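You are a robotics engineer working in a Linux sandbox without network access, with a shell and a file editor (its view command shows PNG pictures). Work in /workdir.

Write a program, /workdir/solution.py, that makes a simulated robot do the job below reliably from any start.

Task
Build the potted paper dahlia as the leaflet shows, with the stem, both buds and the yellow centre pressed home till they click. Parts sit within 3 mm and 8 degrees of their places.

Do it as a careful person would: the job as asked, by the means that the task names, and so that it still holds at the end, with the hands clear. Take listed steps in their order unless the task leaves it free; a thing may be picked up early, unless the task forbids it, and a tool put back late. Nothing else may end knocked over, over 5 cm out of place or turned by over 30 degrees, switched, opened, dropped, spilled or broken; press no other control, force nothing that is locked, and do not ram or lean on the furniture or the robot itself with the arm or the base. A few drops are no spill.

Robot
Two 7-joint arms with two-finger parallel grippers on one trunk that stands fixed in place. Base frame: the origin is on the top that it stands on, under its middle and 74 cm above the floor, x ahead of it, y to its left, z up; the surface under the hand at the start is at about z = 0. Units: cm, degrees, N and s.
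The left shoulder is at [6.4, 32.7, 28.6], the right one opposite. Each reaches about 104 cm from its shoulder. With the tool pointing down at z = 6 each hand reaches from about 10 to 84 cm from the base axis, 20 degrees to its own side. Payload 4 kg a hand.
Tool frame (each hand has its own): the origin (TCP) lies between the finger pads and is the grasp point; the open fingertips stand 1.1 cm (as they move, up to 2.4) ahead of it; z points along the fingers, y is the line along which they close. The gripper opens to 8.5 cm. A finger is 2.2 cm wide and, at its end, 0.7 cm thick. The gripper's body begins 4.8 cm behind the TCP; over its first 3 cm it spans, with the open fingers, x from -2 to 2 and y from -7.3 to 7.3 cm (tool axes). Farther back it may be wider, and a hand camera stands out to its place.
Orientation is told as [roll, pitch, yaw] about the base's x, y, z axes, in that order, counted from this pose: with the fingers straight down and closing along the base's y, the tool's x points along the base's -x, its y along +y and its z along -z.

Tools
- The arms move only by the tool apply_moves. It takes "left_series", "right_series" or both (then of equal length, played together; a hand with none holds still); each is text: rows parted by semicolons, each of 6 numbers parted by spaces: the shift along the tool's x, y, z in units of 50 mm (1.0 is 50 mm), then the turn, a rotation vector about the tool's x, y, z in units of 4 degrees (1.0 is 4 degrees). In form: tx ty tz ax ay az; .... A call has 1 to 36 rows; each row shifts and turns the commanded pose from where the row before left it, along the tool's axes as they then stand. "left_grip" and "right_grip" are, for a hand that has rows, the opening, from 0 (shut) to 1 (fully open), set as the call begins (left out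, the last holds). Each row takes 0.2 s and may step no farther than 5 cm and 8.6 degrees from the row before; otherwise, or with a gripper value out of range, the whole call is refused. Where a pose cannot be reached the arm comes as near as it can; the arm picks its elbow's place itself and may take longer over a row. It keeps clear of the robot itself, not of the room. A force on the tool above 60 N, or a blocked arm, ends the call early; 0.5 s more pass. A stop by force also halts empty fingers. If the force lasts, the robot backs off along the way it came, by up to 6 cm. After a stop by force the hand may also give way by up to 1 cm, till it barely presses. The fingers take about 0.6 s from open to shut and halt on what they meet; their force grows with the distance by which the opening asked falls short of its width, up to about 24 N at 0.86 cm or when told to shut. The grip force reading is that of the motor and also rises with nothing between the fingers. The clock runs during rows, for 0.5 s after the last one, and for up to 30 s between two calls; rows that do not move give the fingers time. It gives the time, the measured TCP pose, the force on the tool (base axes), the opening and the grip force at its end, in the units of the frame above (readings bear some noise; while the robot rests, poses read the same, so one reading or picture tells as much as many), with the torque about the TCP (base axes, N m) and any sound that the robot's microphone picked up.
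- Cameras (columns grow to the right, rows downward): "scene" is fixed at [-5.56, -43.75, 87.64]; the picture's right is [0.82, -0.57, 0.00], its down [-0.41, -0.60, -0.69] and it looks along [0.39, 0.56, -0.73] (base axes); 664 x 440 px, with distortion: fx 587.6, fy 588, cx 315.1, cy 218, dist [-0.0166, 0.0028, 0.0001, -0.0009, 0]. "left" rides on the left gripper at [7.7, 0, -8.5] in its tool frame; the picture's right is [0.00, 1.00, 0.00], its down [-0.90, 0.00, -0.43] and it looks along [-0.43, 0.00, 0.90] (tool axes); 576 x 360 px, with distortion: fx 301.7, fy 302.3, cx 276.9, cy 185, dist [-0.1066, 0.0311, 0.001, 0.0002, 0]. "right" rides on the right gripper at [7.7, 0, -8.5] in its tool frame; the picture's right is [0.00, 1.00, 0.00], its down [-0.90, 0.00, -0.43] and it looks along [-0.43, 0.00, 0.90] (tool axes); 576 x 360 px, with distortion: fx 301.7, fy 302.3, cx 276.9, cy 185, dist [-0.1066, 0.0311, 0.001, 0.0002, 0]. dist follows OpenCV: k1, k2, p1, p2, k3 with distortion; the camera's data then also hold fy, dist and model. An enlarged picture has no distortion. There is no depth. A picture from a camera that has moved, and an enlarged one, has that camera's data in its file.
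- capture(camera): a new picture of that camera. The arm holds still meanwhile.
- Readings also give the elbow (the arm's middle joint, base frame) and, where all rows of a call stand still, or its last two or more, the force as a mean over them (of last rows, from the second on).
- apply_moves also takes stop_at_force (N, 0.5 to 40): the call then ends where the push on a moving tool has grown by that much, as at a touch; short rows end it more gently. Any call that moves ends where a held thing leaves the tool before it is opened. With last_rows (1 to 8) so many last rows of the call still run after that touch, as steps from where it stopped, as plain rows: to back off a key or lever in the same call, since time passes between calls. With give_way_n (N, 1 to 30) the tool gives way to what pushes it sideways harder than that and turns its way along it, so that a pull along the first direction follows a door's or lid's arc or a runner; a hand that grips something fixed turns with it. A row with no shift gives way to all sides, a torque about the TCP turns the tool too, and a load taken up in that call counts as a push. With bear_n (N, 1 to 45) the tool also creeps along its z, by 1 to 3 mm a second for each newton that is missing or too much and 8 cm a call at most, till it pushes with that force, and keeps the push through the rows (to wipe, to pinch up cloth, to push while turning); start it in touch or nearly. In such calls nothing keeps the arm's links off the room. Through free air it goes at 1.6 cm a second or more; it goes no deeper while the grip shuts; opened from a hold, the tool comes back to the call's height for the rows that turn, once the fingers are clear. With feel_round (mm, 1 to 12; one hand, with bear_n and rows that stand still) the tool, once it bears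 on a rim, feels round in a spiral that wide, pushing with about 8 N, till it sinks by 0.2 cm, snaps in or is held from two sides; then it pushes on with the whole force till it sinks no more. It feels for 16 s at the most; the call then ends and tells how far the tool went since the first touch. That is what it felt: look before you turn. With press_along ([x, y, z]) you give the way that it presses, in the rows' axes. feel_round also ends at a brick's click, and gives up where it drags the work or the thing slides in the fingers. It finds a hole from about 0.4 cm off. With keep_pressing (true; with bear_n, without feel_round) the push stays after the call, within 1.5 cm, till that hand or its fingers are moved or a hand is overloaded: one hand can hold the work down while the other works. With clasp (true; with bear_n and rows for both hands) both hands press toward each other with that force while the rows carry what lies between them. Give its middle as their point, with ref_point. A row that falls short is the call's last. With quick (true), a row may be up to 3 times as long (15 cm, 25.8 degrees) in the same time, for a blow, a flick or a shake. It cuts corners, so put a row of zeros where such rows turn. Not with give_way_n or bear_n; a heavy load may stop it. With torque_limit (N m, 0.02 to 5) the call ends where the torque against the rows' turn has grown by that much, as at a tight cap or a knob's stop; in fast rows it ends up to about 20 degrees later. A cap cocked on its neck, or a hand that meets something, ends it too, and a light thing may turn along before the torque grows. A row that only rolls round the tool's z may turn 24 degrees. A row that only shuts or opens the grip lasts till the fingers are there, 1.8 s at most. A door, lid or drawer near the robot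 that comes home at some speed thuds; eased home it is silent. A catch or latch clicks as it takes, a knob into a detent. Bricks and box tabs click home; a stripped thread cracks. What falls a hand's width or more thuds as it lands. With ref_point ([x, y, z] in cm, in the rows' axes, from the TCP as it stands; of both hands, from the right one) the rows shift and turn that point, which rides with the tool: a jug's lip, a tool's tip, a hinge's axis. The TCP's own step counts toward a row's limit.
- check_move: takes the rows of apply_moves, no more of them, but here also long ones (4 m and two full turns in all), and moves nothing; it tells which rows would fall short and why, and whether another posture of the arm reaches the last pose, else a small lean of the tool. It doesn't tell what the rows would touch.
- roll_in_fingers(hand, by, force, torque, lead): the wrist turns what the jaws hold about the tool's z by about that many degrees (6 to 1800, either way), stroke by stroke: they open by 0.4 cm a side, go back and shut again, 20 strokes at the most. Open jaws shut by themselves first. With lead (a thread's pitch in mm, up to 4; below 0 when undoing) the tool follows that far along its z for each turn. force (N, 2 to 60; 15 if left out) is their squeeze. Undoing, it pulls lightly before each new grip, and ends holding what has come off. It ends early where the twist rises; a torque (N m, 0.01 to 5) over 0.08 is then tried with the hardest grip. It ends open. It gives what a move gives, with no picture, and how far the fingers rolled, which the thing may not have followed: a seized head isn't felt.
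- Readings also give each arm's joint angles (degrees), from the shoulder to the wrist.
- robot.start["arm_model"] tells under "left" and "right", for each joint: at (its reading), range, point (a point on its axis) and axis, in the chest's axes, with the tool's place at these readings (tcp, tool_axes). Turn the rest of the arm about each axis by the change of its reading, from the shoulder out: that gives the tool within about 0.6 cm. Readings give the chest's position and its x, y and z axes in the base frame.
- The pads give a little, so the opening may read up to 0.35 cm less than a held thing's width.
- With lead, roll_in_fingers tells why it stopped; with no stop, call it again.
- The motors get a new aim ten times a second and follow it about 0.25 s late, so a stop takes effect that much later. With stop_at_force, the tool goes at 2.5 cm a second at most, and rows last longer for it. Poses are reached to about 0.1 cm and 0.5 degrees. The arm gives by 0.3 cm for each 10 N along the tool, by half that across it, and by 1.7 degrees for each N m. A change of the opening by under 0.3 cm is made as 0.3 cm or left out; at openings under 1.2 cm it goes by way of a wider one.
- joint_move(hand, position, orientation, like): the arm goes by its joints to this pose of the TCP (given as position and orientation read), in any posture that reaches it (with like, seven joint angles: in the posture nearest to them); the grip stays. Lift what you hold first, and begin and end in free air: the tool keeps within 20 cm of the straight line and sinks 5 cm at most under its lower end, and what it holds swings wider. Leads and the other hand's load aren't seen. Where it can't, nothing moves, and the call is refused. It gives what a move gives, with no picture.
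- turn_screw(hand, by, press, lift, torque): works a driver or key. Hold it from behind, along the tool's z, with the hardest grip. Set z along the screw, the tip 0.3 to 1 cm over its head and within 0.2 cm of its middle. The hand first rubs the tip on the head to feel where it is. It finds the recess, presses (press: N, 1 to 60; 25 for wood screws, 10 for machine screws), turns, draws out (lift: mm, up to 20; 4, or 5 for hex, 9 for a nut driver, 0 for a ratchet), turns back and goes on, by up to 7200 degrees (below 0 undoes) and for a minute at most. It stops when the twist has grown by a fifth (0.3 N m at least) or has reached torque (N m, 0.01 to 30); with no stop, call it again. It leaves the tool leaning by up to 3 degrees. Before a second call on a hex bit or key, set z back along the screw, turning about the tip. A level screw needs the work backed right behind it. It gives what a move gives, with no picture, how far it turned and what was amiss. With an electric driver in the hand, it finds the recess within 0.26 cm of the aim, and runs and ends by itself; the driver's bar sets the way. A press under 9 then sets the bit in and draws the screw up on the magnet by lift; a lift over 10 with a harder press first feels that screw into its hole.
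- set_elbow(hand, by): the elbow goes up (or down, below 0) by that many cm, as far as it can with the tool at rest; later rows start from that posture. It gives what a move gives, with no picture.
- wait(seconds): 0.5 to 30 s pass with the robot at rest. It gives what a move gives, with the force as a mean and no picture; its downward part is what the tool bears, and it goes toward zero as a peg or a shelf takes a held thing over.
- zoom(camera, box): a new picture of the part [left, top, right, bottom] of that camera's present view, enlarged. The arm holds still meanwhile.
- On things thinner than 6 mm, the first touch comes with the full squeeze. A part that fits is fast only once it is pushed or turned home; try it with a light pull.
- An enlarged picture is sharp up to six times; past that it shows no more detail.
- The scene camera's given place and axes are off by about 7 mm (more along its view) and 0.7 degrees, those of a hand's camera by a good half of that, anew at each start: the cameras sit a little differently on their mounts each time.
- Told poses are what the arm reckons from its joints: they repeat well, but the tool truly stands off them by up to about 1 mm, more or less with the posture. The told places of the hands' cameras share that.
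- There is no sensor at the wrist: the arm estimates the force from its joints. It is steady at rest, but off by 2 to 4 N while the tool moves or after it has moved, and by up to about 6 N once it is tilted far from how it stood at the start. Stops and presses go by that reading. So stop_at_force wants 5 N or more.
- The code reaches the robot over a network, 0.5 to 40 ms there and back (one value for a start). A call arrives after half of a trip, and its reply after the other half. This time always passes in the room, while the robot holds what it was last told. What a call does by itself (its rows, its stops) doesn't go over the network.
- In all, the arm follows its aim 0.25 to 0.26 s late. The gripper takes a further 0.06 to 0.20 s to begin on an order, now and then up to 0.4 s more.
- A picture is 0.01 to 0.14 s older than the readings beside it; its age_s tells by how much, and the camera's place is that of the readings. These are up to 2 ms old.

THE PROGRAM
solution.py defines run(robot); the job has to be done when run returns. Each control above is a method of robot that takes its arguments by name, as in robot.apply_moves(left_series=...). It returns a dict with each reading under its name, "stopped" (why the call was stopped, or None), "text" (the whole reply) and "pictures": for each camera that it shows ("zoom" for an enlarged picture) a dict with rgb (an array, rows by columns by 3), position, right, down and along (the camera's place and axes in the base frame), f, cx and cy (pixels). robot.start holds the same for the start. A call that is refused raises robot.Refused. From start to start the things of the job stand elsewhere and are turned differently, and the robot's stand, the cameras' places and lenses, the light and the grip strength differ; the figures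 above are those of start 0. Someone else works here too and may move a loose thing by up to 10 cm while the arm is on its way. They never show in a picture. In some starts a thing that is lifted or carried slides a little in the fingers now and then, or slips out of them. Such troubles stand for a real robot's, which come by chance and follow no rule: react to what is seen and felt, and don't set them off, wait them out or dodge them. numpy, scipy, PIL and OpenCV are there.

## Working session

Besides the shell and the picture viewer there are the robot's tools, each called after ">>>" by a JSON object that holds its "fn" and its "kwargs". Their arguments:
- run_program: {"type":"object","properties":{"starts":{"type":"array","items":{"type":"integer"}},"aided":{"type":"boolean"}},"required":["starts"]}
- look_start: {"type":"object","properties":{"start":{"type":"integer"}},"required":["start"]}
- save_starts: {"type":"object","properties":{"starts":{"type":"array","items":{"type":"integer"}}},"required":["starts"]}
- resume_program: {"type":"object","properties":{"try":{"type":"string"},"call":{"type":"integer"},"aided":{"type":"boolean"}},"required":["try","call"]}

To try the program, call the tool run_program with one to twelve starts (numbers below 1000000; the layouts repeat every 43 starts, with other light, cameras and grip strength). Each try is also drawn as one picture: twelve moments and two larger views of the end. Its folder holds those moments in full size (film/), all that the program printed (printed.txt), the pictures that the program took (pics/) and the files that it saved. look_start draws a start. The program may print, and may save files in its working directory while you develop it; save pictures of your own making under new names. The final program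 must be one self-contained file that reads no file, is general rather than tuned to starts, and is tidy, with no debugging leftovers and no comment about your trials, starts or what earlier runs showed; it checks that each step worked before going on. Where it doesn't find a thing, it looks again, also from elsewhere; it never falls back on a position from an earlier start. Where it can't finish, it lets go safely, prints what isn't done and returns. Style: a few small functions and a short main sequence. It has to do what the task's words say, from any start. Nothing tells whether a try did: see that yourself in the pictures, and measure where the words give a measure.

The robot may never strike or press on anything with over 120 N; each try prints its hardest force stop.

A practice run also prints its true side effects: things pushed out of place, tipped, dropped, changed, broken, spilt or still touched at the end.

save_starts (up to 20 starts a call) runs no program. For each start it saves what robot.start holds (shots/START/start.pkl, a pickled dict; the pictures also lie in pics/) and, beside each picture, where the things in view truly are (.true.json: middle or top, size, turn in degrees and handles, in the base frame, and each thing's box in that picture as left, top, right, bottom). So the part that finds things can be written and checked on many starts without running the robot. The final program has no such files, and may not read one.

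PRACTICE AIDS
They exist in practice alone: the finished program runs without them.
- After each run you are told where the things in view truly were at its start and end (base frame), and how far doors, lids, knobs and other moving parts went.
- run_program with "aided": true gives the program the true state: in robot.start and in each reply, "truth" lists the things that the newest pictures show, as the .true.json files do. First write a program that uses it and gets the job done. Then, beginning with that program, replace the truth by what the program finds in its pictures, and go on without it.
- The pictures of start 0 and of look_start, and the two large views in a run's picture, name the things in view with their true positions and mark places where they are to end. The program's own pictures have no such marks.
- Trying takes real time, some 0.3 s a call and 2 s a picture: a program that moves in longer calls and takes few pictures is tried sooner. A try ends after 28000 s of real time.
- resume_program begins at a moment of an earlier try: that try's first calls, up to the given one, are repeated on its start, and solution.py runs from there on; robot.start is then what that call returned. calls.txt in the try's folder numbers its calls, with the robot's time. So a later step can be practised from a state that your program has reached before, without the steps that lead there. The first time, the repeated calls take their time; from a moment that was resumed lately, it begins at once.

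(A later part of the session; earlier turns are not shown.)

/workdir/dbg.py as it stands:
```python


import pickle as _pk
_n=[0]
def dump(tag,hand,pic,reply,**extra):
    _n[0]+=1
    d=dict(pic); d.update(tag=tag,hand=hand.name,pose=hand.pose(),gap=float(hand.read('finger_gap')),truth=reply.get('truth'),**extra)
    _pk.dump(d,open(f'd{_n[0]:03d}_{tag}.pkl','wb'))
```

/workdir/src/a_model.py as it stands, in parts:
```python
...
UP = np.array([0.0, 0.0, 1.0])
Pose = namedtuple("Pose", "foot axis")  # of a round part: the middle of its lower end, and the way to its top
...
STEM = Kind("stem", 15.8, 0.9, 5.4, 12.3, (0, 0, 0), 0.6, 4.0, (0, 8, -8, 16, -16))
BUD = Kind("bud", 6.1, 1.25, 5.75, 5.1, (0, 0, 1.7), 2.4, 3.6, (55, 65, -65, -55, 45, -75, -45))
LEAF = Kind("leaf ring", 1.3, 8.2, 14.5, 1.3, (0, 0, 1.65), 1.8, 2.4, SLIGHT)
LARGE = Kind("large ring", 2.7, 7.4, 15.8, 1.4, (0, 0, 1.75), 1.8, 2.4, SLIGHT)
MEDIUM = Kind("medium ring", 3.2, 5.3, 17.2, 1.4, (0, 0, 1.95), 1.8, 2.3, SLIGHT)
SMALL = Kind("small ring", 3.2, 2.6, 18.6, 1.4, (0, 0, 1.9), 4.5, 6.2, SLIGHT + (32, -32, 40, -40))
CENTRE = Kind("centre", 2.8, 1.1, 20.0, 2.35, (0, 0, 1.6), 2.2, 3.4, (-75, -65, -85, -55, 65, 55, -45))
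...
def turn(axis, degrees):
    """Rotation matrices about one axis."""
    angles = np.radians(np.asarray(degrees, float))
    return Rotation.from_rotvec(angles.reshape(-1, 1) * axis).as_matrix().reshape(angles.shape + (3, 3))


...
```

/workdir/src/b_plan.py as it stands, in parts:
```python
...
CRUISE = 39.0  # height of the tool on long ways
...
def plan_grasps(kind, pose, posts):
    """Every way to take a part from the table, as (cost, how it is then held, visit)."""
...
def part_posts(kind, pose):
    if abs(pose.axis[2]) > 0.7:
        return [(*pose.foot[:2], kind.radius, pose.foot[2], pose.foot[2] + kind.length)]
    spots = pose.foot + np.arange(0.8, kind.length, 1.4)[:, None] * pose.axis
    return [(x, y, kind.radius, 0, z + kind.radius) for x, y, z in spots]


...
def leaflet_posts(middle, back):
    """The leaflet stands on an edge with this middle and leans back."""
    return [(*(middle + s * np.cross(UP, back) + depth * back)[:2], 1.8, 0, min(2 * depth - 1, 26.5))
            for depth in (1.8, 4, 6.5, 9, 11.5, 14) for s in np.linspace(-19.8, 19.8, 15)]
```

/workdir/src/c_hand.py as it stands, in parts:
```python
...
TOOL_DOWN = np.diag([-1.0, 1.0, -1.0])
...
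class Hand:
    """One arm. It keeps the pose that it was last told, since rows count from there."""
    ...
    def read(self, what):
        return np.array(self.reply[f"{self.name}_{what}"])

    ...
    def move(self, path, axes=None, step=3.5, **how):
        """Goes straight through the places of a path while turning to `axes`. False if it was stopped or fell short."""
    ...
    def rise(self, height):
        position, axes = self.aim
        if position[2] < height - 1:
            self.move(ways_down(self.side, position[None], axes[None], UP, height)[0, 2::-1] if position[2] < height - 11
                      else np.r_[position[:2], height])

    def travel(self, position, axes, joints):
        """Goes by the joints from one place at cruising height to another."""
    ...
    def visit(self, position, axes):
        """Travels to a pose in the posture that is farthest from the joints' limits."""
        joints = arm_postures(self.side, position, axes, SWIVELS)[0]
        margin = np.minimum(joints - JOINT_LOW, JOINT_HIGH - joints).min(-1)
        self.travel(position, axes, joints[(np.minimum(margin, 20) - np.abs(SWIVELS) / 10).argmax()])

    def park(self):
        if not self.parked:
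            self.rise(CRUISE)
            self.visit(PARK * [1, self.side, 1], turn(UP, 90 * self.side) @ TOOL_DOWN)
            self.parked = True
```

>>> {"fn": "run_program", "kwargs": {"starts": [1,2,3,4,5,6], "aided": true}}

```text
start 1: the program crashed; ended at 28 s after 6 calls; force stops 0; side effects: none; picture: runs/020_start1/film.png
truly, at the start (base frame, cm): plaster-filled pot middle [28.8, -5.4, 3.8], turned 57.0 degrees; leaf ring middle [47.4, 39.8, 0.7], turned 97.0 degrees; large petal ring middle [22.1, -36.5, 1.3], turned -95.0 degrees; medium petal ring middle [39.2, 18.2, 1.6], turned -6.0 degrees; small petal ring middle [15.4, 6.8, 1.6], turned 116.0 degrees; dahlia stem middle [42.5, -25.0, 8.6], turned -90.0 degrees; dahlia bud middle [53.7, -1.4, 0.8], turned 102.0 degrees; dahlia bud middle [50.9, -19.2, 0.8], turned 9.0 degrees; dahlia centre middle [46.8, -2.3, 1.0], turned 64.0 degrees; leaflet middle [67.4, 4.4, 13.3], turned -92.0 degrees; dye tub middle [72.0, -41.5, 2.7], turned -115.0 degrees; plaster tub middle [73.0, -53.0, 4.0], turned -90.0 degrees; drilled block middle [42.5, -25.0, 1.4], turned -90.0 degrees; dye tub middle [74.0, -36.0, 2.7], turned -80.0 degrees; dye tub middle [67.0, -63.0, 2.7], turned -70.0 degrees; dye tub middle [75.0, -61.5, 2.7], turned -85.0 degrees
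truly, at the end (base frame, cm): plaster-filled pot middle [28.8, -5.4, 3.8], turned 57.0 degrees; leaf ring middle [47.4, 39.8, 0.7], turned 97.0 degrees; large petal ring middle [22.1, -36.5, 1.3], turned -95.0 degrees; medium petal ring middle [39.2, 18.2, 1.6], turned -6.0 degrees; small petal ring middle [15.4, 6.8, 1.6], turned 116.0 degrees; dahlia bud middle [53.7, -1.4, 0.8], turned 102.0 degrees; dahlia centre middle [46.8, -2.3, 1.0], turned 64.0 degrees
Traceback (most recent call last):
  File "solution.py", line 334, in run
    print(h.name,d['time_s'],h.read('joint angles'))
                 ~^^^^^^^^^^
KeyError: 'time_s'

start 2: the program crashed; ended at 29 s after 6 calls; force stops 0; side effects: none; picture: runs/020_start2/film.png
truly, at the start (base frame, cm): plaster-filled pot middle [16.7, 15.0, 3.8], turned 77.0 degrees; leaf ring middle [23.8, 39.9, 0.7], turned -85.0 degrees; large petal ring middle [18.3, -20.1, 1.3], turned 6.0 degrees; medium petal ring middle [31.6, 8.3, 1.6], turned -11.0 degrees; small petal ring middle [39.7, 23.3, 1.6], turned 160.0 degrees; dahlia stem middle [39.1, -18.2, 8.6], turned -78.0 degrees; dahlia bud middle [30.7, -6.5, 0.8], turned -47.0 degrees; dahlia bud middle [45.5, 5.0, 0.8], turned -49.0 degrees; drilled block middle [39.1, -18.2, 1.4], turned -78.0 degrees; leaflet middle [64.1, 9.8, 13.3], turned -83.0 degrees; ribbon reel middle [58.5, 56.5, 1.1], turned -90.0 degrees; ribbon reel middle [56.5, 63.5, 1.1], turned -90.0 degrees; ribbon reel middle [51.0, 69.0, 1.1], turned -90.0 degrees; crepe fold middle [67.0, 55.0, 1.8], turned -89.0 degrees; ribbon reel middle [58.0, 70.0, 1.1], turned -90.0 degrees; crepe fold middle [67.0, 55.0, 0.6], turned -94.0 degrees
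truly, at the end (base frame, cm): plaster-filled pot middle [16.7, 15.0, 3.8], turned 77.0 degrees; leaf ring middle [23.8, 39.9, 0.7], turned -85.0 degrees; medium petal ring middle [31.6, 8.3, 1.6], turned -11.0 degrees; small petal ring middle [39.7, 23.3, 1.6], turned 160.0 degrees; dahlia bud middle [30.7, -6.5, 0.8], turned -47.0 degrees; dahlia bud middle [45.5, 5.0, 0.8], turned -49.0 degrees; dahlia centre middle [15.0, 28.1, 1.0], turned 88.0 degrees; leaflet middle [64.1, 9.8, 13.3], turned -83.0 degrees
Traceback (most recent call last):
  File "solution.py", line 334, in run
    print(h.name,d['time_s'],h.read('joint angles'))
                 ~^^^^^^^^^^
KeyError: 'time_s'

start 3: the program crashed; ended at 27 s after 6 calls; force stops 0; side effects: none; picture: runs/020_start3/film.png
truly, at the start (base frame, cm): plaster-filled pot middle [28.8, -17.3, 3.8], turned -98.0 degrees; leaf ring middle [22.0, 4.9, 0.7], turned 149.0 degrees; large petal ring middle [23.6, -53.9, 1.3], turned 159.0 degrees; medium petal ring middle [46.3, -4.4, 1.6], turned 87.0 degrees; small petal ring middle [16.8, -25.9, 1.6], turned 1.0 degrees; dahlia stem middle [42.6, -44.6, 8.6], turned -84.0 degrees; dahlia bud middle [14.2, -14.7, 0.8], turned 153.0 degrees; dahlia bud middle [17.8, -38.8, 0.8], turned -131.0 degrees; dahlia centre middle [40.9, -29.6, 1.0], turned 110.0 degrees; drilled block middle [42.6, -44.6, 1.4], turned -84.0 degrees; leaflet middle [66.7, -21.6, 13.3], turned -95.0 degrees; dye tub middle [72.0, -56.5, 2.7], turned -115.0 degrees; ribbon reel middle [63.5, 31.5, 1.1], turned -90.0 degrees
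truly, at the end (base frame, cm): plaster-filled pot middle [28.8, -17.3, 3.8], turned -98.0 degrees; leaf ring middle [22.0, 4.9, 0.7], turned 149.0 degrees; large petal ring middle [23.6, -53.9, 1.3], turned 159.0 degrees; medium petal ring middle [46.3, -4.4, 1.6], turned 87.0 degrees; small petal ring middle [16.8, -25.9, 1.6], turned 1.0 degrees; dahlia stem middle [42.6, -44.6, 8.6], turned -84.0 degrees; dahlia bud middle [14.2, -14.7, 0.8], turned 153.0 degrees; dahlia bud middle [17.8, -38.8, 0.8], turned -131.0 degrees; dahlia centre middle [40.9, -29.6, 1.0], turned 110.0 degrees
Traceback (most recent call last):
  File "solution.py", line 334, in run
    print(h.name,d['time_s'],h.read('joint angles'))
                 ~^^^^^^^^^^
KeyError: 'time_s'

start 4: the program crashed; ended at 14 s after 6 calls; force stops 0; side effects: none; picture: runs/020_start4/film.png
truly, at the start (base frame, cm): plaster-filled pot middle [35.4, 11.1, 3.8], turned -146.0 degrees; leaf ring middle [22.7, 31.2, 0.7], turned 87.0 degrees; large petal ring middle [17.2, -14.9, 1.3], turned 165.0 degrees; medium petal ring middle [19.0, 2.2, 1.6], turned 10.0 degrees; small petal ring middle [39.6, 27.6, 1.6], turned -175.0 degrees; dahlia stem middle [39.6, -15.5, 8.6], turned -86.0 degrees; dahlia bud middle [37.9, -3.5, 0.8], turned -11.0 degrees; dahlia bud middle [35.5, -32.7, 0.8], turned 40.0 degrees; dahlia centre middle [46.2, -1.0, 1.0], turned -47.0 degrees; drilled block middle [39.6, -15.5, 1.4], turned -86.0 degrees; leaflet middle [66.4, -4.0, 13.3], turned -90.0 degrees
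truly, at the end (base frame, cm): plaster-filled pot middle [35.4, 11.1, 3.8], turned -146.0 degrees; leaf ring middle [22.7, 31.2, 0.7], turned 87.0 degrees; large petal ring middle [17.2, -14.9, 1.3], turned 165.0 degrees; medium petal ring middle [19.0, 2.2, 1.6], turned 10.0 degrees; small petal ring middle [39.6, 27.6, 1.6], turned -175.0 degrees; dahlia stem middle [39.6, -15.5, 8.6], turned -86.0 degrees; dahlia bud middle [37.9, -3.5, 0.8], turned -11.0 degrees; dahlia bud middle [35.5, -32.7, 0.8], turned 40.0 degrees; dahlia centre middle [46.2, -1.0, 1.0], turned -47.0 degrees
Traceback (most recent call last):
  File "solution.py", line 334, in run
    print(h.name,d['time_s'],h.read('joint angles'))
                 ~^^^^^^^^^^
KeyError: 'time_s'

start 5: the program crashed; ended at 28 s after 5 calls; force stops 0; side effects: none; picture: runs/020_start5/film.png
truly, at the start (base frame, cm): plaster-filled pot middle [24.9, -17.5, 3.8], turned -10.0 degrees; leaf ring middle [32.6, -48.4, 0.7], turned -6.0 degrees; large petal ring middle [36.8, 2.7, 1.3], turned -142.0 degrees; medium petal ring middle [3.8, -46.3, 1.6], turned 112.0 degrees; small petal ring middle [17.1, -37.9, 1.6], turned 42.0 degrees; dahlia stem middle [10.2, 1.5, 8.6], turned 79.0 degrees; dahlia bud middle [11.1, -18.4, 0.8], turned 90.0 degrees; dahlia bud middle [5.2, 16.3, 0.8], turned 22.0 degrees; dahlia centre middle [1.4, -26.3, 1.0], turned -63.0 degrees
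truly, at the end (base frame, cm): plaster-filled pot middle [24.9, -17.5, 3.8], turned -10.0 degrees; leaf ring middle [32.6, -48.4, 0.7], turned -6.0 degrees; large petal ring middle [36.8, 2.7, 1.3], turned -142.0 degrees; medium petal ring middle [3.8, -46.3, 1.6], turned 112.0 degrees; small petal ring middle [17.1, -37.9, 1.6], turned 42.0 degrees; dahlia stem middle [10.2, 1.5, 8.6], turned 79.0 degrees; dahlia bud middle [11.1, -18.4, 0.8], turned 90.0 degrees; dahlia bud middle [5.2, 16.3, 0.8], turned 22.0 degrees; dahlia centre middle [1.4, -26.3, 1.0], turned -63.0 degrees
Traceback (most recent call last):
  File "solution.py", line 334, in run
    print(h.name,d['time_s'],h.read('joint angles'))
                 ~^^^^^^^^^^
KeyError: 'time_s'

start 6: the program crashed; ended at 15 s after 6 calls; force stops 0; side effects: none; picture: runs/020_start6/film.png
truly, at the start (base frame, cm): plaster-filled pot middle [34.8, -4.0, 3.8], turned 176.0 degrees; leaf ring middle [29.0, 24.3, 0.7], turned -40.0 degrees; large petal ring middle [32.6, -20.5, 1.3], turned -93.0 degrees; medium petal ring middle [13.7, -2.8, 1.6], turned -77.0 degrees; small petal ring middle [48.0, 9.5, 1.6], turned -129.0 degrees; dahlia stem middle [47.3, -16.5, 8.6], turned -95.0 degrees; dahlia bud middle [16.6, -19.2, 0.8], turned -149.0 degrees; dahlia bud middle [48.2, -36.7, 0.8], turned -135.0 degrees; dahlia centre middle [40.6, 4.9, 1.0], turned -14.0 degrees; leaflet middle [64.9, 0.0, 13.3], turned -90.0 degrees; drilled block middle [47.3, -16.5, 1.4], turned -95.0 degrees
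truly, at the end (base frame, cm): plaster-filled pot middle [34.8, -4.0, 3.8], turned 176.0 degrees; leaf ring middle [29.0, 24.3, 0.7], turned -40.0 degrees; large petal ring middle [32.6, -20.5, 1.3], turned -93.0 degrees; medium petal ring middle [13.7, -2.8, 1.6], turned -77.0 degrees; small petal ring middle [48.0, 9.5, 1.6], turned -129.0 degrees; dahlia bud middle [16.6, -19.2, 0.8], turned -149.0 degrees; dahlia bud middle [48.2, -36.7, 0.8], turned -135.0 degrees; dahlia centre middle [40.6, 4.9, 1.0], turned -14.0 degrees
Traceback (most recent call last):
  File "solution.py", line 334, in run
    print(h.name,d['time_s'],h.read('joint angles'))
                 ~^^^^^^^^^^
KeyError: 'time_s'
```

```bash
cd /workdir; ls runs | tail -7; ls runs/020*; cat runs/02*/printed.txt | cut -c1-200 | head -40
```

```text
019_start36
020_start1
020_start2
020_start3
020_start4
020_start5
020_start6
runs/020_start1:
calls.txt
d001_survey.pkl
film
film.png
pics
printed.txt
solution.py

runs/020_start2:
calls.txt
d001_survey.pkl
film
film.png
pics
printed.txt
solution.py

runs/020_start3:
calls.txt
d001_survey.pkl
film
film.png
pics
printed.txt
solution.py

runs/020_start4:
calls.txt
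d001_survey.pkl
film
film.png
pics
printed.txt
solution.py

runs/020_start5:
calls.txt
d001_survey.pkl
film
film.png
pics
printed.txt
solution.py

runs/020_start6:
calls.txt
d001_survey.pkl
film
film.png
pics
printed.txt
solution.py
Traceback (most recent call last):
  File "solution.py", line 334, in run
    print(h.name,d['time_s'],h.read('joint angles'))
                 ~^^^^^^^^^^
KeyError: 'time_s'
Traceback (most recent call last):
  File "solution.py", line 334, in run
    print(h.name,d['time_s'],h.read('joint angles'))
                 ~^^^^^^^^^^
KeyError: 'time_s'
Traceback (most recent call last):
  File "solution.py", line 334, in run
    print(h.name,d['time_s'],h.read('joint angles'))
                 ~^^^^^^^^^^
KeyError: 'time_s'
Traceback (most recent call last):
  File "solution.py", line 334, in run
    print(h.name,d['time_s'],h.read('joint angles'))
                 ~^^^^^^^^^^
KeyError: 'time_s'
Traceback (most recent call last):
```

```bash
cd /workdir; cat > ex.py <<'EOF'
NAMES={'dahlia stem':STEM,'dahlia bud':BUD,'leaf ring':LEAF,'large petal ring':LARGE,'medium petal ring':MEDIUM,'small petal ring':SMALL,'dahlia centre':CENTRE}
def tpose(t,k):
    az,ti=np.radians([t['yaw']+180,t['tilt']]); a=np.array([np.cos(az)*np.sin(ti),np.sin(az)*np.sin(ti),np.cos(ti)])
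    return Pose(np.array(t['centre'])-a*k.length/2,a)
def zoom(h,P,size,tag,**kw):
    p,R=h.pose(); al=R@np.array([-0.431,0,0.902]); v=P-p-R@np.array([7.7,0,-8.5]); z=v@al
    u,w=277+302*(v@R[:,1])/z,185+302*(v@np.cross(al,R[:,1]))/z; H=max(302*size/z,60); W=H*1.6
    u=np.clip(u,W/2,576-W/2); w=np.clip(w,H/2,360-H/2)
    d=h.robot.zoom(camera=h.name,box=[int(u-W/2),int(w-H/2),int(u+W/2),int(w+H/2)]); dump(tag,h,d['pictures']['zoom'],d,**kw); return d
def run(robot):
    H={1:Hand(robot,1),-1:Hand(robot,-1)}; T={}
    def note(d):
        for t in d['truth']: T[(t['name'],round(t['centre'][0]),round(t['centre'][1]))]=t
    note(robot.start)
    for h in H.values(): h.rise(CRUISE)
    for h in sorted(H.values(),key=lambda h:-h.side*h.aim[0][1]): h.park()
    for h in H.values():
        R=turn(UP,90*h.side)@TOOL_DOWN
        for y in (8,40):
            h.visit(np.array([34.,y*h.side,42]),R)
            d=robot.capture(camera=h.name); dump('survey',h,d['pictures'][h.name],d); note(d)
        d=robot.zoom(camera=h.name,box=[80,130,480,360]); dump('fing',h,d['pictures']['zoom'],d)
        h.park()
    fixed=[]
    for t in T.values():
        if t['name']=='leaflet': b=turn(UP,t['yaw']+90)@X; fixed+=leaflet_posts(np.array(t['centre'])-9.65*b,b)
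        if 'pot' in t['name']: pot=np.array(t['centre'])*[1,1,0]; fixed+=[(*pot[:2],5.65,0,7.5)]
    jobs=[]
    for t in T.values():
        if t['name'] in NAMES:
            k=NAMES[t['name']]; pose=tpose(t,k)
            oth=[q for u in T.values() if u is not t and u['name']=='dahlia stem' for q in part_posts(STEM,tpose(u,STEM))]
            g=sorted(plan_grasps(k,pose,fixed+oth),key=lambda g:g[0])
            if g: jobs.append((g[0][2],k,pose,t))
            else: print('no plan',k.name)
    for v,k,pose,t in sorted(jobs,key=lambda j:j[0].side):
        h=H[v.side]; H[-v.side].park()
        try: h.travel(v.path[0],v.axes,v.joints)
        except Trouble as e: print('TROUBLE',k.name,v.path[0].round(),v.joints.round(),e); continue
        d=robot.capture(camera=h.name); dump('high',h,d['pictures'][h.name],d,kind=k.name,thing=t)
        ok=h.move(v.path[1:4],gap=k.opening)
        d=zoom(h,pose.foot+pose.axis*(k.length/2 if k is not STEM else 10),{STEM:11,BUD:9,CENTRE:6}.get(k,7),'near',kind=k.name,thing=t)
        now=min([u for u in d['truth'] if u['name']==t['name']] or [t],key=lambda u:np.linalg.norm(np.subtract(u['centre'],t['centre'])))
        print(k.name,h.name,ok,h.reply['time_s'],v.joints.round(),h.read('joint angles').round(),'MOVED %s %s'%(t['centre'],now['centre']) if now['centre']!=t['centre'] else '')
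        h.move(v.path[2::-1])
EOF
cat src/a_model.py src/b_plan.py src/c_hand.py dbg.py ex.py > solution.py
```

```text
(no output)
```

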